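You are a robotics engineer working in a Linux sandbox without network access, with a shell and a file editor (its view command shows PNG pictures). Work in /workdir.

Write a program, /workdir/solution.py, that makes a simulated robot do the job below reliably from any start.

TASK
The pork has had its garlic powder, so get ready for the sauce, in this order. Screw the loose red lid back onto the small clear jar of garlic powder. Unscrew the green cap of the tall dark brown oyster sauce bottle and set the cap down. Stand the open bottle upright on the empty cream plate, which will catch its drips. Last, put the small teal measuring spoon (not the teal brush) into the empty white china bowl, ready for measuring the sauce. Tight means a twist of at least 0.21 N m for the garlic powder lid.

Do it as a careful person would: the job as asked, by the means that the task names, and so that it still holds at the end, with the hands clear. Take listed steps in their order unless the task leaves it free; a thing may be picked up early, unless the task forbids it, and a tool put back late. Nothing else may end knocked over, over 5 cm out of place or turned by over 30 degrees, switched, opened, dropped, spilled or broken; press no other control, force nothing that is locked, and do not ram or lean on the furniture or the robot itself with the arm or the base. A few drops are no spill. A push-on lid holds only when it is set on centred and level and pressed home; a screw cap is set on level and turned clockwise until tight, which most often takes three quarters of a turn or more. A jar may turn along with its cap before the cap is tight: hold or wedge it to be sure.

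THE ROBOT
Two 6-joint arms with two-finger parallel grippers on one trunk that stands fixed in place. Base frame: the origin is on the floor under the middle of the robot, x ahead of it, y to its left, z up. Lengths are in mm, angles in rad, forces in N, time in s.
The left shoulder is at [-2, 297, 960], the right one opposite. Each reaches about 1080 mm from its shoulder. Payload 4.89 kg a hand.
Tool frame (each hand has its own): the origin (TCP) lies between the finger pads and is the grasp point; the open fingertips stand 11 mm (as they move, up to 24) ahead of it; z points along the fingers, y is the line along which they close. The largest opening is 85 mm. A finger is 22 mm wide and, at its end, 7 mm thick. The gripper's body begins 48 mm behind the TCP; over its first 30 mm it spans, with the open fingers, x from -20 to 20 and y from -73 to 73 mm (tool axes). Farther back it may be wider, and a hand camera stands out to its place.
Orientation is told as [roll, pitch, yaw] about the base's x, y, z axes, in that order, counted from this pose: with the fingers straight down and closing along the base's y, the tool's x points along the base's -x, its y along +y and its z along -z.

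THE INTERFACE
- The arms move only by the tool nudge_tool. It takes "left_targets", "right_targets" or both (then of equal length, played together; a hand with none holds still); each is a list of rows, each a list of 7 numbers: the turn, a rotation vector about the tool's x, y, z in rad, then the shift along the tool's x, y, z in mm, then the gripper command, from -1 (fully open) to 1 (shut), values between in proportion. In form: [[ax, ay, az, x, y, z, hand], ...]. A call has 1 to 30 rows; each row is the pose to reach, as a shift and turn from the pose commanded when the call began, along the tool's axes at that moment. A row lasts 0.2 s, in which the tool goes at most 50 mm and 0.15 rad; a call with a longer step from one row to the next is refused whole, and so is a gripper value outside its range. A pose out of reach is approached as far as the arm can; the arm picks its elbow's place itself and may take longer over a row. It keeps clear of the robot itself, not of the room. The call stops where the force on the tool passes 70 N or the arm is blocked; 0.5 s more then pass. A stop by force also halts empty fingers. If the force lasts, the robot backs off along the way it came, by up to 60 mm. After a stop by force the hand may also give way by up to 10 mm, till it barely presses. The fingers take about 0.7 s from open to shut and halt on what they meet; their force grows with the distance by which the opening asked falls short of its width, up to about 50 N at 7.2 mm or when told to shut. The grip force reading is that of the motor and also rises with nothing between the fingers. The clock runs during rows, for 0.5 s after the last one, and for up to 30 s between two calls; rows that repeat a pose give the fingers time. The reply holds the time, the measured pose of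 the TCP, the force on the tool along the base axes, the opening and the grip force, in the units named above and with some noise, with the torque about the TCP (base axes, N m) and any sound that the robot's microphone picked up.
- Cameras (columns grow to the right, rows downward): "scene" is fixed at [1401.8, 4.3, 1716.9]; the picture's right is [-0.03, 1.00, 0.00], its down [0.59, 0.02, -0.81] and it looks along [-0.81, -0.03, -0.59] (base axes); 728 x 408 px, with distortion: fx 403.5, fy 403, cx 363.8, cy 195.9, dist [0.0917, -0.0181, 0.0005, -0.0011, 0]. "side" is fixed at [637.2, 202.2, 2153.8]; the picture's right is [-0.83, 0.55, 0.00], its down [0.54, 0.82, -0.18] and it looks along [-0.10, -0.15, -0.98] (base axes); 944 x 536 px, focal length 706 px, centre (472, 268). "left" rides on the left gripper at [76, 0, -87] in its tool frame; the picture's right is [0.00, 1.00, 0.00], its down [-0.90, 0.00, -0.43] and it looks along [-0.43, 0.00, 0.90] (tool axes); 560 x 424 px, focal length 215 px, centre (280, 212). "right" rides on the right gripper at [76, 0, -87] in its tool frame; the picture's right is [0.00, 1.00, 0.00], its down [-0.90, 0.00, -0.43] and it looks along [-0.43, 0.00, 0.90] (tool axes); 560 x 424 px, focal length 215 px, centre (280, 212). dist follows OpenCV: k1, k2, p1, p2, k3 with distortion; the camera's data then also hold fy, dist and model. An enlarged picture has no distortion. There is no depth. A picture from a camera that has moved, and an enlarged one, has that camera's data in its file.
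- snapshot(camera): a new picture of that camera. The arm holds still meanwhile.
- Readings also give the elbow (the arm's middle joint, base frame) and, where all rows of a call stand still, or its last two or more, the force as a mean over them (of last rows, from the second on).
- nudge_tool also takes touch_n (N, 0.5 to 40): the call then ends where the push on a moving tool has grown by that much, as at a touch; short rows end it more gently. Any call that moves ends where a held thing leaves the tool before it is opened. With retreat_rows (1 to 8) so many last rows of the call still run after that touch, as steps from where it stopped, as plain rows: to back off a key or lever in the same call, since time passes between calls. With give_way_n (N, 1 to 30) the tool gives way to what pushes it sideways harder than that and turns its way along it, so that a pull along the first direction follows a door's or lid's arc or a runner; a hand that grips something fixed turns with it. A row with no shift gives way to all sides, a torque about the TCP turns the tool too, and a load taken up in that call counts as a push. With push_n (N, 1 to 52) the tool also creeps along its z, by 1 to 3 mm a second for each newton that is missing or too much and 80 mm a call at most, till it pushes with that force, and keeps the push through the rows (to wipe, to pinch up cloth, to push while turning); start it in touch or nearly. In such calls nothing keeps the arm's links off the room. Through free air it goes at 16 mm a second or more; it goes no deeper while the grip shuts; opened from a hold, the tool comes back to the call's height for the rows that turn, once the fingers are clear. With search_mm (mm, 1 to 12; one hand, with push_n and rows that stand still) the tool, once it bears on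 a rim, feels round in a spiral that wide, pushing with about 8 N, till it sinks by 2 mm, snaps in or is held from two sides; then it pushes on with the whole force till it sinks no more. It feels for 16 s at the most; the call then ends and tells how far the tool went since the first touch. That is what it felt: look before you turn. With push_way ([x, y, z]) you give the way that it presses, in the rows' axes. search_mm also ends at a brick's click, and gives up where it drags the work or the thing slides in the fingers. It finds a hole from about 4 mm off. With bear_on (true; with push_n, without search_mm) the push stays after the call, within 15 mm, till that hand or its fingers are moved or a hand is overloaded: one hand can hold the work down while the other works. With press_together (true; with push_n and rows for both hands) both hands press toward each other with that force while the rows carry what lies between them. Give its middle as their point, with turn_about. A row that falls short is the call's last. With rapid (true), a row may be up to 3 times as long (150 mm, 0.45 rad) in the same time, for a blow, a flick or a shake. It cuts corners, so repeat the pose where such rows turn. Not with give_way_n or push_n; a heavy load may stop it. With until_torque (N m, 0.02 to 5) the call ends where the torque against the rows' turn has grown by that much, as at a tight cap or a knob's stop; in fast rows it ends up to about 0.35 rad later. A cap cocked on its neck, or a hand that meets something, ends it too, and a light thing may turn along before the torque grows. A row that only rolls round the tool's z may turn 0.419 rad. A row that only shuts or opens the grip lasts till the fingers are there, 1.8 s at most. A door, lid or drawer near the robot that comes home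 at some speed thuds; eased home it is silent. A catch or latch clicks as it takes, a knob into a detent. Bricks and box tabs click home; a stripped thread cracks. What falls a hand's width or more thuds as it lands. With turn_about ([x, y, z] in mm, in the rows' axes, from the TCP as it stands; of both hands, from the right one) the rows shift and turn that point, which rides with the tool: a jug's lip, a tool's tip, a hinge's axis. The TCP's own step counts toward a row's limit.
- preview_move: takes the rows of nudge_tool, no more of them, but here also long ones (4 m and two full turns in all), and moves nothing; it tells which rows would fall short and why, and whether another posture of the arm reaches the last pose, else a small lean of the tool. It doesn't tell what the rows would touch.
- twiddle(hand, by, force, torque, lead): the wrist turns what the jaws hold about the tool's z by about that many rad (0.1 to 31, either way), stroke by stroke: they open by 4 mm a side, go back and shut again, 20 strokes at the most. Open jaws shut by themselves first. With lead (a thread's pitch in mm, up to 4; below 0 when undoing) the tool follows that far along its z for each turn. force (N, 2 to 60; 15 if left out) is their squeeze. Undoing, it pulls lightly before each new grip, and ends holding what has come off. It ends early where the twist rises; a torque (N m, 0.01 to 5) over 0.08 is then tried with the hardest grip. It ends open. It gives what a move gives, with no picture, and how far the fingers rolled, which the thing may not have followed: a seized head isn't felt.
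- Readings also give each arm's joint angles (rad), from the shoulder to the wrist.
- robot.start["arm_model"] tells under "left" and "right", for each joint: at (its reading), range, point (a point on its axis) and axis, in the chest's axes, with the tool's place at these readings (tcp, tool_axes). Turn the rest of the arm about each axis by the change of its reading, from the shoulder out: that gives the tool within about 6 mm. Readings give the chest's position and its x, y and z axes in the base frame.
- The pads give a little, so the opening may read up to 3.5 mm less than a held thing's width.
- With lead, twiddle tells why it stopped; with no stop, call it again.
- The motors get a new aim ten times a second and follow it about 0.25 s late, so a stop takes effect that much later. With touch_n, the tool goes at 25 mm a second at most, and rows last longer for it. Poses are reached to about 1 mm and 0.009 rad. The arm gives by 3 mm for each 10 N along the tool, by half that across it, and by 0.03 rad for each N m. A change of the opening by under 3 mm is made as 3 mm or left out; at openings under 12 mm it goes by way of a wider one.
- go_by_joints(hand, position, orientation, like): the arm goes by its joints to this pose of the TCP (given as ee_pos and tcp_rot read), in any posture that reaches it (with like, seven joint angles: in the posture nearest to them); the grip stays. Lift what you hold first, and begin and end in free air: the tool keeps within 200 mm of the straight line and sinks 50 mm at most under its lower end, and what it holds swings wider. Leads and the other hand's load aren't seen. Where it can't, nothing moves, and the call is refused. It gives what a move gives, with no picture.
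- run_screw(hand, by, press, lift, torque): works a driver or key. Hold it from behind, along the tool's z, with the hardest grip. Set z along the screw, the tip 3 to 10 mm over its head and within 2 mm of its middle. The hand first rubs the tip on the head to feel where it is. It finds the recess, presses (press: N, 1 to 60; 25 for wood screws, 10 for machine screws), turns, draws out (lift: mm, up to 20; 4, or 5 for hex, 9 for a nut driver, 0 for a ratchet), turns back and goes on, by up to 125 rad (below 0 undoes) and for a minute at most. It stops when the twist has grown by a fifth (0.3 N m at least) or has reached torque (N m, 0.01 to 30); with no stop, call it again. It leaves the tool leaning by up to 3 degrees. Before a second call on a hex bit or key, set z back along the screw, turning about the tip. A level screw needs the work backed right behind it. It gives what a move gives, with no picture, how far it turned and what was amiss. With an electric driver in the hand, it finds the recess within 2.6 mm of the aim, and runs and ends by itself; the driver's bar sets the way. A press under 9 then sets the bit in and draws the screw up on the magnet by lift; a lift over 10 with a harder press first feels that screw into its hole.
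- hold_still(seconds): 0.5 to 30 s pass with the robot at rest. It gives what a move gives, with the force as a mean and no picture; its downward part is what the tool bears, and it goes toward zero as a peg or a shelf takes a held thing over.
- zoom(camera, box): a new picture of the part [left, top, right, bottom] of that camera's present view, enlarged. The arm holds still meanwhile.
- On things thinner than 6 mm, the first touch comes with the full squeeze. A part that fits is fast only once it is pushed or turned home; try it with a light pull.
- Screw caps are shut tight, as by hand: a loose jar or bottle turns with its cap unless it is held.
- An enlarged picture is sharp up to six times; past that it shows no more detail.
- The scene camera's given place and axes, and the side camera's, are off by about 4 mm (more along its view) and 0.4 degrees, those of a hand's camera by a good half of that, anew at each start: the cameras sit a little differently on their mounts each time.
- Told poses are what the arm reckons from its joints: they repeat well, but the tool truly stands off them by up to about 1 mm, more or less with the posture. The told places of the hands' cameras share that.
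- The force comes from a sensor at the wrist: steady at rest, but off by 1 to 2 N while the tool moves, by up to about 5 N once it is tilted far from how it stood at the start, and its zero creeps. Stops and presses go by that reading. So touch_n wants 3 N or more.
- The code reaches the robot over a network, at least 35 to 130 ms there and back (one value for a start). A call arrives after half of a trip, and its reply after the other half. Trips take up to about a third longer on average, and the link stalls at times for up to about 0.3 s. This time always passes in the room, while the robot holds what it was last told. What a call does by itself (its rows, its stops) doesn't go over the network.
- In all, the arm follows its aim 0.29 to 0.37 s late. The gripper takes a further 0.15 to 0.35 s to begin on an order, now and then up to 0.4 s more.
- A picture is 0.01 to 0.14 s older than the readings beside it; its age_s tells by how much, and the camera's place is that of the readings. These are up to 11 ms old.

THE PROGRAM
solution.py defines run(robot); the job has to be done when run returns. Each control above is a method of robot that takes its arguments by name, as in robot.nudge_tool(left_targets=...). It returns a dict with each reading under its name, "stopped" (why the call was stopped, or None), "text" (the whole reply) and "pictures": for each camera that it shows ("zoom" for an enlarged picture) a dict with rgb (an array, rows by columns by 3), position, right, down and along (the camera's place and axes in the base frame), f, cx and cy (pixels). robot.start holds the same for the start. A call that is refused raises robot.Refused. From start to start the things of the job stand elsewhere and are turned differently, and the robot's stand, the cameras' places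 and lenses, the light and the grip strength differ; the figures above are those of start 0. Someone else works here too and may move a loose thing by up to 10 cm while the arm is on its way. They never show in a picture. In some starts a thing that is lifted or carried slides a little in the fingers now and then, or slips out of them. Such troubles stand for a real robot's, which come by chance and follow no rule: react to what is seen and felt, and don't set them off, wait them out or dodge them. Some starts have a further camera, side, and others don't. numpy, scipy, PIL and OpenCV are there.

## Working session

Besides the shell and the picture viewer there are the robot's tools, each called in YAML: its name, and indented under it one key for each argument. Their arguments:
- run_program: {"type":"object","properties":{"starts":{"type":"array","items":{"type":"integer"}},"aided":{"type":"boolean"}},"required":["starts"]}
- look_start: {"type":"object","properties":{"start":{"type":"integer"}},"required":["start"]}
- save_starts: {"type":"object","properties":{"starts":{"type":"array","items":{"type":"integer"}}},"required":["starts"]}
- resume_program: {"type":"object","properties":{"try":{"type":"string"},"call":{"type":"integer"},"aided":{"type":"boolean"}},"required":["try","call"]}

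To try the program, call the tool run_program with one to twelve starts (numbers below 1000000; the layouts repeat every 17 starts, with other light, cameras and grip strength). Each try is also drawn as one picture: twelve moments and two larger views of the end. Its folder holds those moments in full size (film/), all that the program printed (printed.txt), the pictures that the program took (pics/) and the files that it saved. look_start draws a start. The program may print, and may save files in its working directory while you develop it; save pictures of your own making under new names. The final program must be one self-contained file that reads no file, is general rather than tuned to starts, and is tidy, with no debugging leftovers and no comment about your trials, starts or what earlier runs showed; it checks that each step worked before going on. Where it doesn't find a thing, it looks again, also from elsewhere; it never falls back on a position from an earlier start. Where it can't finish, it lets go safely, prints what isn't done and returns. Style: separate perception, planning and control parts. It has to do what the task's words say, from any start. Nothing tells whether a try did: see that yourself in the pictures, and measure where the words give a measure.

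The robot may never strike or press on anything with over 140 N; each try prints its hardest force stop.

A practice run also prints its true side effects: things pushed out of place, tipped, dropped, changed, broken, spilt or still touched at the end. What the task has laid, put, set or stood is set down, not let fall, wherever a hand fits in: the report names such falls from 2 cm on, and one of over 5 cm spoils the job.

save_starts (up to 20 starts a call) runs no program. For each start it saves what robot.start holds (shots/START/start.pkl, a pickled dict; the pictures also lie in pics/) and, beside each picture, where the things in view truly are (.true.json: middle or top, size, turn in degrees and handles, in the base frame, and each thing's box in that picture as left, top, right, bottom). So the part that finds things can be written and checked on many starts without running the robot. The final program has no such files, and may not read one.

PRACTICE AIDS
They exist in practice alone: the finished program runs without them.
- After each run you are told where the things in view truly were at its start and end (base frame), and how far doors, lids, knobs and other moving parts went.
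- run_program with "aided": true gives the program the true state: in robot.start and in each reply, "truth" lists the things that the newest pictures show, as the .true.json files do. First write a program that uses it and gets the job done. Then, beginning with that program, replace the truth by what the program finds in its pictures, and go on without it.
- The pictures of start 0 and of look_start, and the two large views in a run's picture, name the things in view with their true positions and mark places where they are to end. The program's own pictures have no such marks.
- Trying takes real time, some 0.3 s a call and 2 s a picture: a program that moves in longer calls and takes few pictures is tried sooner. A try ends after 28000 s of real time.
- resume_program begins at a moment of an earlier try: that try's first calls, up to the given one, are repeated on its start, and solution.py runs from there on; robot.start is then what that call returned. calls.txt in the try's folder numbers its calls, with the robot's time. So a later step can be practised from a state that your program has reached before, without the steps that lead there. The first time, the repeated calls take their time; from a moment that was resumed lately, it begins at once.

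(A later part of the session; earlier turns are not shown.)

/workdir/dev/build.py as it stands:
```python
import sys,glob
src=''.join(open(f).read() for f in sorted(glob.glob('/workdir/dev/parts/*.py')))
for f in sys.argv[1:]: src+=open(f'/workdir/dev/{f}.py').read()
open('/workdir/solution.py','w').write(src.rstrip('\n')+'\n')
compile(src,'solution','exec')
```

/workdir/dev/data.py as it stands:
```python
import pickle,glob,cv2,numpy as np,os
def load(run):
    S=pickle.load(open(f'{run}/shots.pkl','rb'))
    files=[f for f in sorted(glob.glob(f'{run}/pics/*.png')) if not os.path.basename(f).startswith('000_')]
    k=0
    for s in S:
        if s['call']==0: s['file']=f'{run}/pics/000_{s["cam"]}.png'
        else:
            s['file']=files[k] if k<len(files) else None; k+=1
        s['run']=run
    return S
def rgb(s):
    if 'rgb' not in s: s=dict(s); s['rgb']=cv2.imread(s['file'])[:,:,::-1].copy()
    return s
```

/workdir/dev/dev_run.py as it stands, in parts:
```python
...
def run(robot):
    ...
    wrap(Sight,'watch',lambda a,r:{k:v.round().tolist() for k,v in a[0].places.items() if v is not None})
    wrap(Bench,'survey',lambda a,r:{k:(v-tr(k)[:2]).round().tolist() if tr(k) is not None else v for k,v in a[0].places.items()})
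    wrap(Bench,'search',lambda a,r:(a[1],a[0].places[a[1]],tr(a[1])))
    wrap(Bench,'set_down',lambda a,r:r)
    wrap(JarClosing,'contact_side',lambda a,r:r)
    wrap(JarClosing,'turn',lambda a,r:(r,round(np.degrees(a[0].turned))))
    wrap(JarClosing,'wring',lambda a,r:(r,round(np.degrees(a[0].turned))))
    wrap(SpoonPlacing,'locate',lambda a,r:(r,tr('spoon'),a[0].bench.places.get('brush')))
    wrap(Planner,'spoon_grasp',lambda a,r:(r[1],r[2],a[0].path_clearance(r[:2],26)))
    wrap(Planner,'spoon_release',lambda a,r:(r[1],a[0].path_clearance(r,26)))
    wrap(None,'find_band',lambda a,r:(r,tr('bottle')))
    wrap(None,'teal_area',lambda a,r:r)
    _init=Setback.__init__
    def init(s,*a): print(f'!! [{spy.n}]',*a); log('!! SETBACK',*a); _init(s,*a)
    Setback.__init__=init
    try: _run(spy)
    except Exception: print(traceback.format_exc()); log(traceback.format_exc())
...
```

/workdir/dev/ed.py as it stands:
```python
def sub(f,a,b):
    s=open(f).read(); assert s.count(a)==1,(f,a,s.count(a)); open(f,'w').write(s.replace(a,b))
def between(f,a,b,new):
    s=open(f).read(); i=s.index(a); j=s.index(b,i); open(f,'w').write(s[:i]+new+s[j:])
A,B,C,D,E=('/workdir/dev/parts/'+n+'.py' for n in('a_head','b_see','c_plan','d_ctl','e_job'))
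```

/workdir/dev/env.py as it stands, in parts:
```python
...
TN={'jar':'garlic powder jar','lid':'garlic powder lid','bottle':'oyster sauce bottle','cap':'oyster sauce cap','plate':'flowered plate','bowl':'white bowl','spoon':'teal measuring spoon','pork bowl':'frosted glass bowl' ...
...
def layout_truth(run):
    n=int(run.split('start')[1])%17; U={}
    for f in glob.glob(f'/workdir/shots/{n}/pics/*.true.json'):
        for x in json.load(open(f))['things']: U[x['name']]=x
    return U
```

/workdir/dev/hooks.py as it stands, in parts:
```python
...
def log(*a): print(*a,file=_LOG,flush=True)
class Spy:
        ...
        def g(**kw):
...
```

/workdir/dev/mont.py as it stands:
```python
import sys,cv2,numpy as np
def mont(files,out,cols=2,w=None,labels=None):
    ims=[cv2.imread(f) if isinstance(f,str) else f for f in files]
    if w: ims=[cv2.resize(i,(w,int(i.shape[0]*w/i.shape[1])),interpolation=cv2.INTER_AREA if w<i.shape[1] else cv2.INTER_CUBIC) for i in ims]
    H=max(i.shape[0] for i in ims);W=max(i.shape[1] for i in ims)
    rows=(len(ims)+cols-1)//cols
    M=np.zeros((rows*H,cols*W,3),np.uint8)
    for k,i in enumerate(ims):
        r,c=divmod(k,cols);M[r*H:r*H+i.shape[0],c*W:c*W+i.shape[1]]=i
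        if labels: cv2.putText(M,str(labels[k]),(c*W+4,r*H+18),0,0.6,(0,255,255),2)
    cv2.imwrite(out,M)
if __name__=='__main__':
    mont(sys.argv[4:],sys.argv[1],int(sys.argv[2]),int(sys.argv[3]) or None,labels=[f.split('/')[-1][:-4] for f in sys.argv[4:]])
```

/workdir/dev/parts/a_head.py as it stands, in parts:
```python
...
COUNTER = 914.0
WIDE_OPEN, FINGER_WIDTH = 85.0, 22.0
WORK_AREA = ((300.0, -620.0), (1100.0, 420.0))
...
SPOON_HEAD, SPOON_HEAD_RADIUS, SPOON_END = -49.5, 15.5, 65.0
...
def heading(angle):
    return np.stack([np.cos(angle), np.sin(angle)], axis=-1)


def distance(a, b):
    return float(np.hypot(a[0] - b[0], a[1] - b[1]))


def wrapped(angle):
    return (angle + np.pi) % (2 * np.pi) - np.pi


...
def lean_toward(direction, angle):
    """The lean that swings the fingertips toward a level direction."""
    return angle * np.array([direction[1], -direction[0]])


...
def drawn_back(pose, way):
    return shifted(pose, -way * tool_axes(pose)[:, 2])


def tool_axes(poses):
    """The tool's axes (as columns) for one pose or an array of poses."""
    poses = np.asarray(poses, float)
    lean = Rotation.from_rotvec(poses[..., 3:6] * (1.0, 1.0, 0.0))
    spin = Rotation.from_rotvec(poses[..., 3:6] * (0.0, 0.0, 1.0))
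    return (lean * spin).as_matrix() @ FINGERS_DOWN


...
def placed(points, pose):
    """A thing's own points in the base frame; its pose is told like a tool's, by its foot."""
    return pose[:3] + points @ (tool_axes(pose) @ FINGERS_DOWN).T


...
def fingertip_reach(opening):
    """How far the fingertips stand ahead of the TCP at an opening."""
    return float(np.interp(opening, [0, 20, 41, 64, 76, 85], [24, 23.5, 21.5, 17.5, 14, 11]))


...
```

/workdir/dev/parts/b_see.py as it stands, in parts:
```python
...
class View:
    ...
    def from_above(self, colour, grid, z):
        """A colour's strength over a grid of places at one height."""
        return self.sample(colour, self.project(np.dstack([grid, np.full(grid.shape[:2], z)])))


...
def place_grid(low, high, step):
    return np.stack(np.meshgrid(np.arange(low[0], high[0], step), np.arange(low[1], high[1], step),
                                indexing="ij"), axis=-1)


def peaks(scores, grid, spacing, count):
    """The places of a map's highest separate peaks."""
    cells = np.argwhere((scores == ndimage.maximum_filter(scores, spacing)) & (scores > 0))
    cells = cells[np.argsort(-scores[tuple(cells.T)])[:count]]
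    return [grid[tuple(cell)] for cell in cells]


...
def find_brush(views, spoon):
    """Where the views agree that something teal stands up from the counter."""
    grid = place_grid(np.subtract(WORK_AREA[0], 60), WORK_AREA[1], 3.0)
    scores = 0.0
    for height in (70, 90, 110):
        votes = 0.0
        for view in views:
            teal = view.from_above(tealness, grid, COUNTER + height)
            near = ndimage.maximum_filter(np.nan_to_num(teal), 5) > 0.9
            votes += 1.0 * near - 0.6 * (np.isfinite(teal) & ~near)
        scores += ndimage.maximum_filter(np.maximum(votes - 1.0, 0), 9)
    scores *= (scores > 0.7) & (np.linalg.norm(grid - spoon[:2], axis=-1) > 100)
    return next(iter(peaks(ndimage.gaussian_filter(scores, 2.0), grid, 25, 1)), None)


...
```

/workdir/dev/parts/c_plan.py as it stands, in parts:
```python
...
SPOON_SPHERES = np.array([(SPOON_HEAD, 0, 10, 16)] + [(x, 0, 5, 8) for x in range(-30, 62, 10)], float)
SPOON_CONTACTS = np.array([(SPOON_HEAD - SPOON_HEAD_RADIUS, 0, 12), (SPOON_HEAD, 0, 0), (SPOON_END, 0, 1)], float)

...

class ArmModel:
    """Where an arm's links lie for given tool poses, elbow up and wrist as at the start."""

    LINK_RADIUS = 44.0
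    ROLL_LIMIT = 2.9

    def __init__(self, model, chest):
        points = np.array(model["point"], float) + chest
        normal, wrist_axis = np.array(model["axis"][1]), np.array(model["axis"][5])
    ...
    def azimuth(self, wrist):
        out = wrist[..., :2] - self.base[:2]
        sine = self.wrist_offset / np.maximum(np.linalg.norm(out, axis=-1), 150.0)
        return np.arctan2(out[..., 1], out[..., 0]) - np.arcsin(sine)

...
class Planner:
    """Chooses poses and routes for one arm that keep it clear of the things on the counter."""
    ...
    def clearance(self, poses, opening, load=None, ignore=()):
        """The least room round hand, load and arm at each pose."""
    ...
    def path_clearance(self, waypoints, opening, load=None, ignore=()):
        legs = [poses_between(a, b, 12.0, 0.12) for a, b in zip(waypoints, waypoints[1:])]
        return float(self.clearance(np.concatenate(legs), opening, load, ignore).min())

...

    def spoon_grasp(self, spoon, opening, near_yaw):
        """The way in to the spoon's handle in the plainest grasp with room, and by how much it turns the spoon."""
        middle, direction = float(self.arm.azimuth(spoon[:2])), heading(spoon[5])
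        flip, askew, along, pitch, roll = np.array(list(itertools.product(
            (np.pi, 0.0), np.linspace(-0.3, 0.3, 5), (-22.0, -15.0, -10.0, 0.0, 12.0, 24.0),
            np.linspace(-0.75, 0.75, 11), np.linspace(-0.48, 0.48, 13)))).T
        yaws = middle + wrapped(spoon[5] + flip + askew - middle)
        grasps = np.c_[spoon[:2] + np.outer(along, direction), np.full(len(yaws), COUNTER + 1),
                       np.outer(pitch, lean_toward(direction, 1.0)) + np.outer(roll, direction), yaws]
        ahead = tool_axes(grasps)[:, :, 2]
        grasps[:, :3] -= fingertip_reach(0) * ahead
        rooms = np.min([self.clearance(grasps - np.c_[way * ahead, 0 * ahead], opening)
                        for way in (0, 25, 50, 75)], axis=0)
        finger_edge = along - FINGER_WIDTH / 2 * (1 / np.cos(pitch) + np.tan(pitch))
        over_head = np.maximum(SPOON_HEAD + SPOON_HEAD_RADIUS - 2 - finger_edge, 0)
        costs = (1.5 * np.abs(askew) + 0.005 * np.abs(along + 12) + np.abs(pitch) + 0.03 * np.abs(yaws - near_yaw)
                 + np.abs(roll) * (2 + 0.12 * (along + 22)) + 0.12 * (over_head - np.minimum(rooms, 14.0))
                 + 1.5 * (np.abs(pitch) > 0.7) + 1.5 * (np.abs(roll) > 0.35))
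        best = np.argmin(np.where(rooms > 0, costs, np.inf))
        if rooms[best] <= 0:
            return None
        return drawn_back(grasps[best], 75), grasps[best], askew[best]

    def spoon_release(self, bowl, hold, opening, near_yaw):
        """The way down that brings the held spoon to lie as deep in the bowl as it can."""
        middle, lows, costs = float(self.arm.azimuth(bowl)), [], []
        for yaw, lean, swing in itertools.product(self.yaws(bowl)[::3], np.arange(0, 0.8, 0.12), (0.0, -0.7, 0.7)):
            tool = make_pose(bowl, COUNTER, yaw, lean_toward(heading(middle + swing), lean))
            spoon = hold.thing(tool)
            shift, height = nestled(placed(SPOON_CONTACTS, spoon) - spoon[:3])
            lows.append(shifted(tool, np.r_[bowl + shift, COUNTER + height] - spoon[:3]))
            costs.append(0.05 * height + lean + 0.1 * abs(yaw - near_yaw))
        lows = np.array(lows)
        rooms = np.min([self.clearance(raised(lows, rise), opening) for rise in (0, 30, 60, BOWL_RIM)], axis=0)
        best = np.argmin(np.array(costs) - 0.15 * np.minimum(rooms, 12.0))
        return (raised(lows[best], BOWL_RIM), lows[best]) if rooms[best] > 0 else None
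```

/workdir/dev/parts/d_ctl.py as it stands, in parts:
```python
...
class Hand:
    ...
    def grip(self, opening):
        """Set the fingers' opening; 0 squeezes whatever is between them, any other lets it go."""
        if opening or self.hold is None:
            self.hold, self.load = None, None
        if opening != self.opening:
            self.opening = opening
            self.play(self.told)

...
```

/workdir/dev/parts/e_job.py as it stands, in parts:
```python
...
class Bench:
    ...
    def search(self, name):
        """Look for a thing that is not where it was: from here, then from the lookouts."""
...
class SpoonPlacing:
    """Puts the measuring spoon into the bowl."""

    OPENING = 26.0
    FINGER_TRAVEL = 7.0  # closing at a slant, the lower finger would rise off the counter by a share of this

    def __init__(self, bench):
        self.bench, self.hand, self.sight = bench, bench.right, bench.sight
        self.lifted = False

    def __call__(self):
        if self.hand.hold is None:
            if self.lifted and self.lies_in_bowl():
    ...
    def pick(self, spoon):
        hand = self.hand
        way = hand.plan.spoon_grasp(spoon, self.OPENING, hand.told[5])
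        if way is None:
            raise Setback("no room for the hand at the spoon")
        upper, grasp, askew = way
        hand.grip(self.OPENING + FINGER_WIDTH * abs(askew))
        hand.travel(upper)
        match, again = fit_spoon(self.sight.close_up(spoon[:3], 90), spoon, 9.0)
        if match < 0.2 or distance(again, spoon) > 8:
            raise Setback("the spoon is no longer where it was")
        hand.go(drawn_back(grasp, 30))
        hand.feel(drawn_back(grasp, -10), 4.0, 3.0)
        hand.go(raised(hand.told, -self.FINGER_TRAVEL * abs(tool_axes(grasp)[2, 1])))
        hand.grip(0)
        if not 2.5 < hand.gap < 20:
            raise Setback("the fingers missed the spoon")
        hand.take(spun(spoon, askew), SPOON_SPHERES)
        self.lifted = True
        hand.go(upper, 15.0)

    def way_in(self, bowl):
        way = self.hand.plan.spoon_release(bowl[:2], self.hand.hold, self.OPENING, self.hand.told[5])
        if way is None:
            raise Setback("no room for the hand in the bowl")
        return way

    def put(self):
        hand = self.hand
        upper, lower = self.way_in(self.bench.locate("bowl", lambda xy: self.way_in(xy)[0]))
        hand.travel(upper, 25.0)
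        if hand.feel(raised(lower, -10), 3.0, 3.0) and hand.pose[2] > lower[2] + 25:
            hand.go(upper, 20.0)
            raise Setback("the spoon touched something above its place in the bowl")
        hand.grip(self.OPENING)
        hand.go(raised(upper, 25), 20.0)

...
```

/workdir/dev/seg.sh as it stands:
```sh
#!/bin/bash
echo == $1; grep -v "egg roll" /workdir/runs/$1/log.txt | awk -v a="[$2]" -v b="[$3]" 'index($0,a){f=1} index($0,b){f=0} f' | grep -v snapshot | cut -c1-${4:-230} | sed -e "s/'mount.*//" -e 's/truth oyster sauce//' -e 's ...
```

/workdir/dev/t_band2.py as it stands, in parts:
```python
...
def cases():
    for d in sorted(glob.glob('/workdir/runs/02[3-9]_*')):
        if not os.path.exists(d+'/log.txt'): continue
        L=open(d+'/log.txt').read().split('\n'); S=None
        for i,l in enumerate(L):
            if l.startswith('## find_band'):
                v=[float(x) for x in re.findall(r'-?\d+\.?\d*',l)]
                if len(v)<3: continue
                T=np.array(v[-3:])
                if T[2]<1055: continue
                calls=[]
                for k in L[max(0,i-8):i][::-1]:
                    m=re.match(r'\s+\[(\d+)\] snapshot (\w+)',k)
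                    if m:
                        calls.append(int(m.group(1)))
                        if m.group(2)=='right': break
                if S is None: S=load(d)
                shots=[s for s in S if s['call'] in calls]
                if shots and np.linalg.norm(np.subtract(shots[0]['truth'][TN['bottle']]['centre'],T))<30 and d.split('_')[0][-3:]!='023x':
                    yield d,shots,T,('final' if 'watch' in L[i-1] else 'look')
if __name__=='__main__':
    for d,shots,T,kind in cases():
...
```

```bash
cd /workdir && for d in runs/034_*; do echo -n "$d: "; grep -B2 "^## wring" $d/log.txt | grep -v "^## turn" | grep -v "^--" | sed -e 's/.*F\[\([^]]*\)\] T\[\([^]]*\)\].*until_torque.: 0.42}\(.*\)/F \1 T \2 \3/' | cut -c1-90 | tr '\n' ' '; echo; done; dev/seg.sh 034_start216 126 134 200; dev/seg.sh 034_start220 124 137 200; dev/seg.sh 034_start212 122 137 200
```

```text
runs/034_start212: F 0.5 -0.1 2.1 T 0.03 0.05 -0.01  row 9 (right hand): the torque grew by the amount asked  ## wring (True, 267) 
runs/034_start213: F 1.8 0.2 1.5 T 0.0 0.1 0.0  row 10 (right hand): the torque grew by the amount asked  ## wring (True, 269) 
runs/034_start214: F 1.3 -0.7 1.5 T -0.04 0.09 0.0  row 12 (right hand): the torque grew by the amount asked  ## wring (True, 272) 
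runs/034_start215: F 1.1 0.0 2.3 T 0.02 -0.02 0.01  row 10 (right hand): the torque grew by the amount asked  ## wring (True, 269) 
runs/034_start216: F 0.6 0.4 2.2 T -0.06 0.0 -0.04  row 11 (right hand): the torque grew by the amount asked  ## wring (True, 273) 
runs/034_start217: F 0.7 -0.8 3.4 T 0.11 0.03 -0.03  row 13 (right hand): the torque grew by the amount asked ## wring (True, 272) 
runs/034_start218: F 0.8 -1.1 4.0 T -0.03 -0.06 -0.01  row 12 (right hand): the torque grew by the amount ask ## wring (True, 272) 
runs/034_start219: F 1.3 0.8 1.0 T -0.11 0.01 0.02  row 13 (right hand): the torque grew by the amount asked  ## wring (True, 273) 
runs/034_start220: F -0.5 -1.0 0.4 T 0.02 -0.07 -0.02  row 11 (right hand): the torque grew by the amount ask ## wring (True, 269) 
runs/034_start221: F 0.1 0.6 1.4 T -0.04 0.01 -0.03  row 11 (right hand): the torque grew by the amount asked ## wring (True, 269) 
runs/034_start222: F 0.4 -0.5 1.5 T -0.06 -0.06 -0.01  row 12 (right hand): the torque grew by the amount ask ## wring (True, 272) 
runs/034_start223: F 0.6 -1.5 3.7 T 0.05 0.22 0.02  row 11 (right hand): the torque grew by the amount asked  ## wring (True, 272) 
== 034_start216
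  [126] zoom right watch 
## locate (([ 764.23, -263.8 ,  914.  ,    0.  ,    0.  ,    4.95]), None, ([ 498., -116.]))
## spoon_grasp (([ 765.59, -237.23,  937.52,   -0.22,    0.28,    1.51]), (-0.3), 11.999617187140466)
  [127] t219.6 r n1 p[762.0 -260.3 1109.5] r[0.0 -0.253 0.037] F[1.7 -0.1 -0.1] T[-0.01 0.21 -0.01] g33.2/0.0   
  [128] t223.5 r n15 p[785.9 -221.4 1007.7] r[0.267 0.231 1.54] F[0.4 -0.1 1.0] T[0.04 0.0 -0.03] g33.2/0.0   
  [129] zoom right spoon_grasp 
  [130] t224.7 r n2 p[773.3 -231.3 965.3] r[0.268 0.231 1.538] F[0.1 0.6 1.2] T[-0.05 -0.05 0.02] g33.2/0.0   
  [131] t227.2 r n14 p[767.5 -235.8 946.4] r[0.268 0.231 1.538] F[0.3 0.0 1.7] T[-0.02 0.02 0.01] g33.2/0.1 {'touch_n': 4.0} row 10 : touch 
  [132] t228.1 r n1 p[768.5 -235.7 946.2] r[0.269 0.23 1.539] F[-0.4 0.0 4.9] T[0.03 0.08 0.02] g33.2/0.4   
  [133] t229.6 r n1 p[769.5 -235.0 950.4] r[0.265 0.234 1.541] F[0.9 0.2 13.9] T[0.11 -0.03 0.02] g0.0/42.0   
!! SETBACK the fingers missed the spoon
== 034_start220
## watch {'pork bowl': [621.0, -329.0], 'bottle': [743.0, 232.0], 'plate': [749.0, 230.0], 'bowl': [822.0, 7.0], 'jar': [446.0, 11.0], 'cap': [663.0, -7.0]}
  [125] zoom right watch 
## locate (([ 805.33, -301.72,  914.  ,    0.  ,    0.  ,    1.46]), None, ([ 891., -479.]))
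## spoon_grasp (([ 809.38, -264.39,  934.81,   -0.6 ,    0.06,   -1.83]), (-0.15), 10.927484953106699)
  [126] t211.3 r n1 p[804.4 -297.5 1109.7] r[-0.003 -0.249 -0.016] F[0.0 -0.4 -0.2] T[0.06 0.02 0.0] g29.3/0.0   
  [127] t215.7 r n18 p[814.4 -221.7 996.6] r[0.099 -0.595 -1.864] F[-0.6 -0.1 0.5] T[0.04 -0.09 0.0] g29.3/0.1   
  [128] zoom right spoon_grasp 
  [129] t216.9 r n2 p[811.5 -247.5 958.7] r[0.097 -0.595 -1.862] F[-0.3 0.2 -0.3] T[-0.06 -0.05 0.0] g29.3/0.1   
  [130] t219.5 r n14 p[809.9 -259.6 941.2] r[0.097 -0.595 -1.862] F[-0.7 0.2 0.5] T[-0.08 -0.05 0.01] g29.3/0.8 {'touch_n': 4.0} row 10 : touch 
  [131] t220.4 r n1 p[810.0 -259.5 941.3] r[0.097 -0.595 -1.862] F[-0.4 0.5 0.3] T[-0.08 -0.05 0.01] g29.3/0.0   
  [132] t221.8 r n1 p[809.7 -259.1 941.2] r[0.096 -0.595 -1.862] F[-1.7 0.9 2.8] T[0.0 0.01 -0.01] g16.3/49.8   
  [133] t223.5 r n5 p[814.4 -222.0 996.1] r[0.097 -0.595 -1.862] F[0.1 0.1 -0.9] T[-0.09 -0.01 -0.06] g16.3/50.2   
## spoon_release (([787.38,  -1.87, 995.35,  -0.04,  -0.11,   0.26]), 11.44889589270559)
  [134] t226.0 r n24 p[809.8 -187.1 1041.5] r[-0.181 -0.386 -1.14] F[-0.5 0.0 -0.1] T[0.01 -0.07 -0.01] g0.0/37.2  row 7 : the held thing left the tool 
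!! SETBACK what the right hand held has slipped out
  [135] t227.3 r n1 p[809.6 -186.9 1041.6] r[-0.18 -0.384 -1.14] F[-0.4 0.2 0.1] T[-0.02 -0.07 -0.02] g18.1/0.0   
  [136] t229.3 r n1 p[809.6 -186.9 1041.5] r[-0.18 -0.384 -1.14] F[-0.3 0.1 0.2] T[-0.01 -0.05 -0.03] g85.1/0.1   
== 034_start212
  [122] t217.7 r n2 p[830.0 -344.1 959.7] r[0.01 -0.607 -2.009] F[0.0 0.0 -0.4] T[-0.03 -0.02 -0.02] g29.6/0.1   
  [123] t219.8 r n14 p[826.2 -351.7 949.0] r[0.009 -0.607 -2.007] F[0.3 0.9 -0.8] T[-0.14 0.08 -0.02] g29.9/0.3 {'touch_n': 4.0} row 7 : touch 
  [124] t221.6 r n1 p[826.2 -351.5 948.5] r[0.01 -0.607 -2.009] F[0.3 1.0 0.0] T[-0.14 0.09 -0.02] g29.9/0.4   
  [125] t223.2 r n1 p[826.4 -351.0 949.9] r[0.012 -0.607 -2.009] F[0.8 1.2 2.3] T[-0.14 0.02 -0.02] g5.5/49.4   
  [126] t224.7 r n4 p[839.1 -322.0 995.6] r[0.009 -0.607 -2.007] F[0.7 0.9 -0.8] T[-0.14 0.07 -0.06] g5.5/49.6   
## spoon_release (([ 789.97,  -27.65, 1003.42,   -0.05,   -0.11,   -0.4 ]), 12.384071770294117)
  [127] t230.0 r n20 p[790.2 -27.8 1089.7] r[0.0 -0.117 -0.393] F[-0.2 -1.0 0.9] T[0.15 -0.02 0.03] g5.5/49.0   
  [128] zoom right measure bowl
## measure ('bowl', ([825.79, -39.26, 914.  ,   0.  ,   0.  ,   0.  ]), 'sup', 0.98, 'truth', None, 
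## spoon_release (([ 789.54,  -26.32, 1003.42,   -0.05,   -0.11,   -0.4 ]), 12.38407177029417)
  [129] t231.3 r n1 p[789.8 -26.4 1089.6] r[0.0 -0.117 -0.393] F[-0.2 -1.0 0.8] T[0.15 -0.02 0.0] g5.5/48.8   
  [130] t237.7 r n30 p[789.2 -26.7 1011.5] r[0.0 -0.117 -0.393] F[0.2 -0.9 1.0] T[0.06 0.08 -0.02] g5.2/49.4 {'touch_n': 3.0} row 29 : touch 
  [131] t239.0 r n1 p[789.4 -26.7 1012.5] r[0.0 -0.117 -0.393] F[0.9 -0.4 0.3] T[0.07 0.16 0.01] g26.1/0.2   
  [132] t240.9 r n6 p[789.7 -26.5 1115.3] r[0.0 -0.117 -0.393] F[0.3 -0.7 -0.2] T[0.12 0.03 -0.01] g26.1/0.0   
  [133] t242.9 r n1 p[789.4 -26.7 1115.8] r[0.0 -0.115 -0.393] F[0.0 -0.3 0.1] T[0.06 0.0 0.01] g85.3/0.1   
  [134] t245.1 r n7 p[826.2 -39.2 1149.8] r[-0.002 -0.248 0.304] F[0.0 -0.6 -0.3] T[0.08 -0.01 0.03] g85.3/0.0   
  [135] zoom right measure bowl
## measure ('bowl', ([828.65, -34.43, 914.  ,   0.  ,   0.  ,   0.  ]), 'sup', 1.17, 'truth', None, 
## teal_area 2168.0
```

```bash
cd /workdir/dev && cat > t_spgap.py <<'E'
from env import *
import re,os,sys
rows=[]
for d in sorted(glob.glob('/workdir/runs/0[2-9][0-9]_*')):
    if not os.path.exists(d+'/log.txt') or d.split('/')[-1][:3]<sys.argv[1]: continue
    L=open(d+'/log.txt').read().split('\n'); sp=None
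    for i,l in enumerate(L):
        num=lambda s:[float(x) for x in re.findall(r'-?\d+\.?\d*',s)]
        if l.startswith('## locate'): sp=np.array(num(l)[:6])
        if l.startswith('## spoon_grasp') and sp is not None:
            v=num(l); g=np.array(v[:6]); askew=v[6]
            tip=g[:3]+24*tool_axes(g)[:,2]; dr=heading(sp[5]); along=(tip[:2]-sp[:2])@dr
            pitch=g[3:5]@lean_toward(dr,1.0); roll=g[3:5]@dr
            gap=None; out='ok'; tz=None
            for k in L[i+1:i+40]:
                if k.startswith('## locate') or k.startswith('## teal_area'): break
                m=re.search(r' g([\d.]+)/([\d.]+)',k)
                if 'touch_n\': 4.0' in k and tz is None: tz=num(k.split(' p[')[1])[2]-g[2]
                if m and float(m.group(2))>30 and gap is None: gap=float(m.group(1))
                if 'SETBACK' in k: out=k[11:40]; break
                if 'TROUBLE' in k: out='inj'; break
            rows.append((d.split('/')[-1],int(d.split('start')[1])%17,round(along),round(askew,2),round(pitch,2),round(roll,2),None if tz is None else round(tz),gap,out))
for r in sorted(rows,key=lambda r:(r[1],r[0])): print(*r)
E
python3 t_spgap.py 024
```

```text
025_start85 0 12 0.3 0.0 0.0 -2 14.8 ok
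026_start136 0 12 0.3 0.0 0.0 -1 14.8 ok
034_start221 0 12 0.3 0.0 0.0 -2 14.3 ok
024_start120 1 -22 -0.3 -0.15 0.32 7 12.1 what the right hand held has 
024_start120 1 24 0.0 0.0 0.0 -1 15.5 ok
025_start120 1 -22 0.0 -0.15 0.32 7 12.4 ok
034_start222 1 -22 0.0 -0.29 0.33 8 12.7 ok
024_start87 2 -15 0.0 0.0 0.0 -1 12.3 ok
025_start87 2 -15 0.0 0.0 0.0 0 12.3 ok
026_start138 2 -10 0.0 0.0 0.0 -1 12.9 ok
034_start223 2 -10 0.0 0.0 0.0 -2 12.8 ok
025_start122 3 -10 0.0 0.0 0.0 -1 12.8 ok
026_start139 3 -10 0.0 0.0 0.0 -2 12.2 ok
024_start123 4 -22 0.0 0.0 -0.16 2 11.9 ok
025_start123 4 -22 0.0 0.0 -0.16 2 11.9 ok
026_start140 4 -22 0.0 0.0 -0.16 1 12.1 ok
024_start124 5 -22 0.0 0.15 0.0 1 12.0 ok
025_start124 5 -22 0.0 0.15 0.0 0 12.0 ok
026_start141 5 -15 0.0 0.15 0.0 1 12.5 ok
025_start125 6 -15 -0.15 0.6 -0.08 18 0.0 the fingers missed the spoon
025_start125 6 -15 -0.15 0.6 -0.08 6 11.6 ok
026_start142 6 -15 -0.15 0.6 -0.08 5 11.5 ok
024_start92 7 -22 0.0 0.0 -0.08 1 11.6 ok
025_start126 7 -22 0.0 -0.15 -0.08 2 11.9 ok
026_start126 7 -22 0.0 -0.15 -0.08 2 11.9 ok
025_start127 8 -15 -0.15 0.6 -0.08 4 11.5 ok
026_start144 8 -15 -0.15 0.6 -0.08 15 5.1 ok
034_start212 8 -15 -0.15 0.6 -0.08 14 5.5 ok
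025_start128 9 -10 0.0 0.45 0.0 3 12.4 ok
026_start145 9 -10 0.0 0.45 0.0 4 12.2 ok
034_start213 9 -10 0.0 0.45 -0.0 3 12.4 ok
025_start129 10 -15 0.0 0.45 -0.01 4 12.1 ok
034_start214 10 -10 0.0 0.45 0.0 3 12.4 ok
025_start130 11 12 0.0 0.0 0.0 -1 14.7 ok
034_start215 11 12 0.0 0.0 0.0 -1 14.7 ok
034_start216 12 -22 -0.3 0.15 -0.32 9 0.0 the fingers missed the spoon
034_start216 12 -15 0.0 0.6 -0.15 8 11.6 ok
034_start217 13 -22 0.0 0.0 0.16 1 12.0 ok
034_start218 14 -15 0.0 0.0 0.0 -2 12.0 ok
034_start219 15 -10 0.0 0.0 0.0 -1 12.9 ok
034_start220 16 24 -0.15 -0.6 -0.01 6 16.3 what the right hand held has 
034_start220 16 12 0.0 0.0 0.0 -1 14.8 ok
```

```bash
cd /workdir/dev && cat > t_spgap2.py <<'E'
from env import *
import re,os,sys
num=lambda s:[float(x) for x in re.findall(r'-?\d+\.?\d*',s)]
RIM=np.c_[SPOON_HEAD_RADIUS*heading(np.arange(24)*np.pi/12)+(SPOON_HEAD,0),np.full(24,12.0)]
rows=[]
for d in sorted(glob.glob('/workdir/runs/0[2-9][0-9]_*')):
    if not os.path.exists(d+'/log.txt') or d.split('/')[-1][:3]<sys.argv[1]: continue
    L=open(d+'/log.txt').read().split('\n'); sp=None; U=layout_truth(d)
    for i,l in enumerate(L):
        if l.startswith('## locate'):
            sp=np.array(num(l)[:6]); br=None if l.rstrip().endswith('None)') else np.array(num(l)[-2:])
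        if l.startswith('## spoon_grasp') and sp is not None:
            v=num(l); g=np.array(v[:6]); askew=v[6]; ax=tool_axes(g); op=26+22*abs(askew)
            loc=(placed(RIM,sp)-g[:3])@ax
            room=np.maximum(np.abs(loc[:,0])-11,op/2-np.abs(loc[:,1])).min()
            dip=11*abs(ax[2,0])+(op/2+7)*abs(ax[2,1])
            tz=None
            for k in L[i+1:i+12]:
                if 'touch_n\': 4.0' in k and tz is None: tz=num(k.split(' p[')[1])[2]-g[2]
            B=U.get(TN['brush'],{}).get('centre')
            rows.append((int(d.split('start')[1])%17,d.split('/')[-1],'room',round(room,1),'early',None if tz is None else round(tz-dip),'brush',br,B,None if B is None else round(distance(B,sp))))
for r in sorted(rows,key=lambda r:(r[0],r[1])): print(*r)
E
python3 t_spgap2.py 025; python3 - <<'E'
import json,glob
for n in (12,6):
    U={}
    for f in glob.glob(f'/workdir/shots/{n}/pics/*.true.json'):
        for x in json.load(open(f))['things']: U[x['name']]=x
    print(n,[(k,v['centre']) for k,v in U.items() if 'brush' in k or 'cup' in k])
E
```

```text
0 025_start85 room 32.2 early -2 brush [ 477. -497.] None None
0 026_start136 room 32.2 early -1 brush [ 474. -128.] None None
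0 034_start221 room 32.2 early -2 brush [ 495. -119.] None None
1 025_start120 room 4.4 early -1 brush [ 843. -515.] None None
1 034_start222 room 5.4 early -2 brush [ 387. -161.] None None
2 025_start87 room 8.9 early 0 brush [ 891. -566.] None None
2 026_start138 room 13.0 early -1 brush [ 885. -584.] None None
2 034_start223 room 13.0 early -2 brush [ 885. -572.] None None
3 025_start122 room 13.0 early -1 brush [ 420. -170.] None None
3 026_start139 room 13.0 early -2 brush [ 891. -527.] None None
4 025_start123 room 3.4 early -2 brush [ 837. -524.] None None
4 026_start140 room 3.5 early -2 brush [ 840. -527.] None None
5 025_start124 room 3.7 early -1 brush [ 846. -533.] None None
5 026_start141 room 8.2 early -1 brush [ 840. -524.] None None
6 025_start125 room 0.4 early 11 brush [ 891. -476.] None None
6 025_start125 room 0.4 early -1 brush [ 891. -473.] None None
6 026_start142 room 0.6 early -2 brush [ 894. -488.] None None
7 025_start126 room 4.5 early -2 brush [ 951. -497.] None None
7 026_start126 room 4.5 early -2 brush [ 945. -521.] None None
8 025_start127 room 0.4 early -2 brush [ 894. -521.] None None
8 026_start144 room 0.5 early 8 brush [ 891. -518.] None None
8 034_start212 room 0.7 early 8 brush [ 903. -488.] None None
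9 025_start128 room 7.7 early -1 brush [ 891. -476.] None None
9 026_start145 room 7.7 early -1 brush [ 579. -104.] None None
9 034_start213 room 7.7 early -1 brush [570. -98.] None None
10 025_start129 room 5.1 early -1 brush [ 891. -527.] None None
10 034_start214 room 7.7 early -1 brush [ 891. -524.] None None
11 025_start130 room 35.0 early -1 brush [ 891. -518.] None None
11 034_start215 room 35.0 early -1 brush [ 921. -497.] None None
12 034_start216 room -0.8 early 0 brush [ 498. -116.] None None
12 034_start216 room 2.8 early -1 brush [ 846. -470.] None None
13 034_start217 room 3.8 early -2 brush [ 939. -530.] None None
14 034_start218 room 8.9 early -2 brush [ 945. -518.] None None
15 034_start219 room 13.0 early -1 brush [ 891. -467.] None None
16 034_start220 room 42.2 early -2 brush [ 891. -479.] None None
16 034_start220 room 35.0 early -1 brush [ 477. -119.] None None
12 []
6 []
```

```bash
cd /workdir/dev && cat > t_brush.py <<'E'
from env import *
import re,os,sys
num=lambda s:[float(x) for x in re.findall(r'-?\d+\.?\d*',s)]
def cases():
  for d in sorted(glob.glob('/workdir/runs/0[2-9][0-9]_*'),key=lambda d:int(d.split('start')[1])%17):
    if not os.path.exists(d+'/log.txt') or d.split('/')[-1][:3]<'025': continue
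    L=open(d+'/log.txt').read().split('\n'); S=None
    for i,l in enumerate(L):
        if l.startswith('## locate'):
            sp=np.array(num(l)[:6]); calls=[]
            for k in L[max(0,i-9):i][::-1]:
                m=re.match(r'\s+\[(\d+)\] snapshot (\w+)',k)
                if m:
                    calls.append(int(m.group(1)))
                    if m.group(2)=='right': break
            S=S or load(d)
            first=[s for s in S if s['call']==0 and s['cam'] in('left','right')]+[[s for s in S if s['call']>1 and s['cam']=='right'][0]]
            yield d,sp,[view(s) for s in first+[s for s in S if s['call'] in calls]]
            break
def scores(views,spoon):
    grid = place_grid(np.subtract(WORK_AREA[0], 60), WORK_AREA[1], 3.0)
    scores = 0.0
    for height in (70, 90, 110):
        votes = 0.0
        for view in views:
            teal = view.from_above(tealness, grid, COUNTER + height)
            near = ndimage.maximum_filter(np.nan_to_num(teal), 5) > 0.9
            votes += 1.0 * near - 0.6 * (np.isfinite(teal) & ~near)
        scores += ndimage.maximum_filter(np.maximum(votes - 1.0, 0), 9)
    scores *= (scores > 0.7) & (np.linalg.norm(grid - spoon[:2], axis=-1) > 100)
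    return ndimage.gaussian_filter(scores, 2.0),grid
if __name__=='__main__':
  for d,sp,V in cases():
    sc,g=scores(V,sp)
    P=peaks(sc,g,25,4)
    print(int(d.split('start')[1])%17,d[14:],len(V),' | '.join(f"{p.astype(int)} d{distance(p,sp):.0f} s{sc[np.all(g==p,axis=-1)][0]:.1f}" for p in P))
E
python3 t_brush.py
```

```text
0 026_start136 6 [ 474 -128] d413 s7.2 | [ 894 -479] d199 s5.2 | [ 561 -116] d340 s2.4 | [ 471 -488] d437 s0.6
0 034_start221 6 [ 885 -467] d187 s7.2 | [ 495 -119] d395 s7.2 | [645 -98] d279 s4.2
0 025_start85 6 [ 480 -491] d429 s3.2 | [ 531 -104] d370 s2.4 | [ 873 -467] d185 s1.4 | [ 873 -470] d188 s1.4
1 025_start120 6 [ 843 -515] d343 s5.4 | [ 477 -149] d313 s2.4 | [ 396 -161] d393 s2.4 | [ 429 -524] d500 s0.9
1 034_start222 6 [ 465 -152] d325 s2.4 | [ 384 -164] d405 s1.6 | [ 840 -524] d350 s1.2
2 025_start87 6 [ 891 -569] d214 s9.1 | [ 516 -203] d375 s2.4 | [ 633 -185] d283 s2.4
2 026_start138 6 [ 885 -581] d226 s2.9 | [ 399 -215] d479 s0.8 | [ 522 -644] d440 s0.8
2 034_start223 6 [ 885 -572] d216 s5.1
3 026_start139 6 [ 894 -524] d218 s7.0 | [ 519 -146] d390 s4.7 | [ 456 -155] d445 s4.7 | [ 459 -548] d480 s3.1
3 025_start122 6 [ 423 -170] d472 s2.4 | [ 879 -518] d208 s1.6
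4 025_start123 6 [ 837 -527] d148 s8.5 | [ 399 -164] d470 s2.4
4 026_start140 6 [ 846 -524] d146 s8.1 | [ 459 -167] d417 s5.6 | [ 606 -146] d316 s1.6 | [ 465 -575] d401 s1.0
5 025_start124 6 [ 837 -521] d211 s7.2 | [ 366 -176] d441 s0.8 | [ 369 -176] d438 s0.8
5 026_start141 6 [ 840 -521] d210 s10.2 | [ 420 -176] d391 s4.0 | [ 474 -167] d345 s4.0 | [ 609 -149] d244 s2.1
6 026_start142 6 [ 888 -482] d202 s6.6 | [603 -92] d291 s2.7 | [ 447 -119] d404 s2.4
6 025_start125 6 [ 894 -473] d198 s6.0 | [ 474 -125] d376 s4.0 | [ 654 -104] d246 s1.4 | [ 468 -485] d392 s0.9
7 025_start126 6 [ 951 -497] d215 s2.2 | [ 480 -170] d459 s1.6
7 026_start126 6 [ 939 -509] d226 s2.4 | [ 480 -170] d459 s1.6
8 034_start212 6 [ 900 -485] d131 s7.7 | [ 426 -170] d443 s2.4 | [ 612 -137] d321 s1.7
8 026_start144 6 [ 894 -518] d155 s7.9 | [ 519 -158] d372 s3.9 | [ 462 -170] d412 s3.7 | [ 654 -140] d293 s2.8
8 025_start127 6 [ 894 -521] d156 s9.8 | [ 411 -173] d455 s5.6
9 025_start128 6 [ 894 -479] d268 s4.5 | [ 459 -119] d369 s2.4 | [ 525 -110] d310 s2.4 | [ 474 -482] d426 s1.0
9 034_start213 6 [570 -98] d274 s5.6 | [ 888 -461] d249 s3.6 | [ 453 -116] d376 s2.4
9 026_start145 6 [ 579 -104] d263 s7.5 | [ 519 -116] d313 s7.2 | [ 897 -470] d259 s3.9
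10 025_start129 6 [ 888 -533] d158 s6.7 | [ 474 -521] d387 s3.1 | [ 504 -158] d402 s2.4 | [ 447 -167] d446 s2.4
10 034_start214 6 [ 885 -524] d149 s5.5 | [ 432 -176] d453 s2.4
11 034_start215 6 [ 924 -497] d143 s2.5 | [ 438 -164] d467 s2.4 | [ 609 -134] d342 s1.4
11 025_start130 6 [ 891 -521] d156 s8.7 | [ 426 -164] d476 s2.4 | [ 513 -155] d404 s2.3 | [ 606 -143] d337 s1.6
12 034_start216 6 [ 498 -116] d305 s5.5 | [ 837 -479] d227 s5.5 | [ 426 -128] d364 s5.4
13 034_start217 6 [ 933 -527] d204 s3.9
14 034_start218 6 [ 945 -518] d231 s5.7 | [ 507 -158] d408 s2.4 | [ 669 -149] d265 s1.3 | [ 666 -149] d268 s1.3
15 034_start219 6 [ 894 -467] d226 s8.7 | [ 483 -485] d445 s2.2 | [ 417 -116] d459 s0.8 | [ 525 -101] d362 s0.8
16 034_start220 6 [ 885 -479] d194 s4.0 | [ 462 -122] d388 s3.9 | [ 540 -104] d331 s3.1 | [636 -92] d270 s1.4
```

```bash
cd /workdir/dev && python3 - <<'E'
from ed import *
sub(B,'"""Where the views agree that something teal stands up from the counter."""','"""Where the views agree that something teal stands up near the spoon; None if nothing does."""')
sub(B,"    grid = place_grid(np.subtract(WORK_AREA[0], 60), WORK_AREA[1], 3.0)\n    scores = 0.0\n    for height","    grid = place_grid(spoon[:2] - 260, spoon[:2] + 260, 3.0)\n    scores = 0.0\n    for height")
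sub(B,"    scores *= (scores > 0.7) & (np.linalg.norm(grid - spoon[:2], axis=-1) > 100)\n","    out = np.linalg.norm(grid - spoon[:2], axis=-1)\n    scores *= (scores > 0.7) & (out > 100) & (out < 240)\n")
sub(C,"SPOON_CONTACTS =","SPOON_RIM = np.c_[SPOON_HEAD_RADIUS * heading(np.arange(24) * np.pi / 12) + (SPOON_HEAD, 0), np.full(24, 12.0)]\nSPOON_CONTACTS =")
between(C,"    def spoon_grasp(","    def spoon_release(",'''    def spoon_grasp(self, spoon, opening, near_yaw):
        """The plainest grasp of the spoon's handle with room, its opening, and by how much it turns the spoon."""
        middle, direction = float(self.arm.azimuth(spoon[:2])), heading(spoon[5])
        flip, askew, along, pitch, roll = np.array(list(itertools.product(
            (np.pi, 0.0), np.linspace(-0.3, 0.3, 5), (-22.0, -15.0, -10.0, 0.0, 12.0, 24.0),
            np.linspace(-0.75, 0.75, 11), np.linspace(-0.48, 0.48, 13)))).T
        yaws = middle + wrapped(spoon[5] + flip + askew - middle)
        grasps = np.c_[spoon[:2] + np.outer(along, direction), np.full(len(yaws), COUNTER + 1),
                       np.outer(pitch, lean_toward(direction, 1.0)) + np.outer(roll, direction), yaws]
        openings = opening + FINGER_WIDTH * np.abs(askew) - 18 * np.abs(roll)
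        ahead = tool_axes(grasps)[:, :, 2]
        grasps[:, :3] -= fingertip_reach(0) * ahead
        rooms = np.min([self.clearance(grasps - np.c_[way * ahead, 0 * ahead], opening)
                        for way in (0, 25, 50, 75)], axis=0)
        costs = (1.5 * np.abs(askew) + 0.005 * np.abs(along + 12) + np.abs(pitch) + 0.03 * np.abs(yaws - near_yaw)
                 + np.abs(roll) * (2 + 0.12 * (along + 22)) + 1.5 * (np.abs(pitch) > 0.7) + 1.5 * (np.abs(roll) > 0.35)
                 - 0.12 * np.minimum(rooms, 14.0) - 0.2 * np.minimum(head_room(spoon, grasps, openings), 4.0))
        best = np.argmin(np.where(rooms > 0, costs, np.inf))
        return (grasps[best], openings[best], askew[best]) if rooms[best] > 0 else None

''')
sub(C,"class ArmModel:",'''def head_room(spoon, grasps, openings):
    """How far the fingers keep from the spoon's head as they come in to each grasp and close."""
    rim = np.abs(np.einsum("nkj,nji->nki", placed(SPOON_RIM, spoon) - grasps[:, None, :3], tool_axes(grasps)))
    beside, between = rim[..., 0] - FINGER_WIDTH / 2, openings[:, None] / 2 - rim[..., 1]
    return np.maximum(beside, np.minimum(between, beside + 6)).min(axis=1)


class ArmModel:''')
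sub(E,"    OPENING = 26.0\n","    GRASP_OPENING, RELEASE_OPENING = 32.0, 26.0\n")
sub(E,"spoon_grasp(spoon, self.OPENING,","spoon_grasp(spoon, self.GRASP_OPENING,")
sub(E,"""        upper, grasp, askew = way
        hand.grip(self.OPENING + FINGER_WIDTH * abs(askew))
""","""        grasp, opening, askew = way
        upper = drawn_back(grasp, 75)
        hand.grip(opening)
""")
sub(E,"self.hand.hold, self.OPENING,","self.hand.hold, self.RELEASE_OPENING,")
sub(E,"        hand.grip(self.OPENING)\n","        hand.grip(self.RELEASE_OPENING)\n")
sub('dev_run.py',"lambda a,r:(r[1],r[2],a[0].path_clearance(r[:2],26))","lambda a,r:(r[0],r[2],r[1],a[0].path_clearance([drawn_back(r[0],75),r[0]],r[1]))")
E
cat > t_spg2.py <<'E'
from env import *
for n in range(17):
    st=pickle.load(open(f'/workdir/shots/{n}/start.pkl','rb')); U=layout_truth(f'start{n}')
    P={k:np.array(U[TN[k]]['centre'][:2]) for k in ('jar','plate','bowl')}; P['bottle']=P['plate']
    P['pork bowl']=P['bowl']+(-201,-340); P['brush']=P['bowl']+(66,-482)
    pl=Planner(st['arm_model']['right'],np.array(st['chest position']),P)
    s=U[TN['spoon']]; yaw=np.radians(s['yaw'])
    out=[]
    for d in glob.glob('/workdir/runs/0[23][456]_start*'):
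        if int(d.split('start')[1])%17==n and os.path.exists(d+'/log.txt'):
            l=[l for l in open(d+'/log.txt') if l.startswith('## locate')]
            if l: import re; sp=np.array([float(x) for x in re.findall(r'-?\d+\.?\d*',l[0])][:6]); break
    t=time.time(); g,op,askew=pl.spoon_grasp(sp,32.,0.0); t=time.time()-t
    tip=g[:3]+24*tool_axes(g)[:,2]; dr=heading(sp[5])
    print(n,'along',round((tip[:2]-sp[:2])@dr),'askew',round(askew,2),'pitch',round(g[3:5]@lean_toward(dr,1.0),2),'roll',round(g[3:5]@dr,2),'open',round(op,1),'head',head_room(sp,g[None],np.array([op])).round(1),'room',round(pl.path_clearance([drawn_back(g,75),g],op),1),round(t,1))
E
python3 t_spg2.py; cat > t_brush2.py <<'E'
from t_brush import *
for d,sp,V in cases():
    b=find_brush(V,sp); print(int(d.split('start')[1])%17,None if b is None else b.astype(int),end='; ')
E
python3 t_brush2.py
```

```text
0 along 12 askew 0.3 pitch 0.0 roll 0.0 open 38.6 head [32.3] room 19.7 1.0
1 along -22 askew 0.0 pitch -0.15 roll 0.32 open 26.2 head [4.4] room 12.2 0.9
2 along -10 askew 0.0 pitch 0.0 roll 0.0 open 32.0 head [13.5] room 14.0 0.9
3 along -10 askew 0.0 pitch 0.0 roll 0.0 open 32.0 head [13.5] room 28.8 0.9
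4 along -22 askew 0.0 pitch 0.0 roll -0.16 open 29.1 head [5.2] room 17.0 0.9
5 along -15 askew 0.0 pitch 0.15 roll 0.0 open 32.0 head [8.2] room 14.1 0.8
6 along -15 askew -0.15 pitch 0.6 roll -0.08 open 33.9 head [2.8] room 12.2 0.8
7 along -22 askew 0.0 pitch 0.0 roll -0.08 open 30.6 head [5.5] room 13.0 0.8
8 along -15 askew -0.15 pitch 0.6 roll -0.08 open 33.9 head [2.8] room 10.8 0.8
9 along -10 askew 0.0 pitch 0.45 roll 0.0 open 32.0 head [8.2] room 19.1 0.8
10 along -10 askew 0.0 pitch 0.45 roll 0.0 open 32.0 head [8.2] room 14.4 0.8
11 along 12 askew 0.0 pitch 0.0 roll 0.0 open 32.0 head [35.] room 18.0 0.9
12 along -15 askew 0.0 pitch 0.45 roll -0.32 open 26.2 head [3.8] room 11.9 0.9
13 along -22 askew 0.0 pitch -0.0 roll 0.16 open 29.1 head [5.2] room 45.1 0.8
14 along -10 askew 0.0 pitch 0.0 roll 0.0 open 32.0 head [13.5] room 14.9 0.8
15 along 0 askew 0.0 pitch 0.0 roll 0.0 open 32.0 head [23.] room 17.0 0.8
16 along 24 askew -0.15 pitch -0.6 roll -0.0 open 35.3 head [42.3] room 8.7 1.0
0 [ 893 -477]; 0 [ 882 -467]; 0 [ 871 -467]; 1 [ 564 -139]; 1 None; 2 [ 891 -569]; 2 [ 884 -578]; 2 [ 884 -570]; 3 [ 893 -519]; 3 [ 878 -519]; 4 [ 834 -526]; 4 [ 838 -524]; 5 [ 841 -528]; 5 [ 839 -524]; 6 [ 889 -480]; 6 [ 892 -472]; 7 [ 949 -510]; 7 [ 943 -510]; 8 [ 900 -485]; 8 [ 893 -520]; 8 [ 893 -522]; 9 [ 904 -435]; 9 [ 883 -441]; 9 [ 612 -112]; 10 [ 888 -533]; 10 [ 884 -526]; 11 [ 893 -525]; 11 [ 893 -514]; 12 [ 837 -472]; 13 [ 936 -525]; 14 [ 944 -510]; 15 [ 891 -464]; 16 [ 887 -477]; 
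```

```bash
cd /workdir && python3 dev/build.py hooks dev_run && python3 -c "print([n%17 for n in (233,250,267,227,244,229,246,239,237,254,225,228)])"
```

```text
[12, 12, 12, 6, 6, 8, 8, 1, 16, 16, 4, 7]
```

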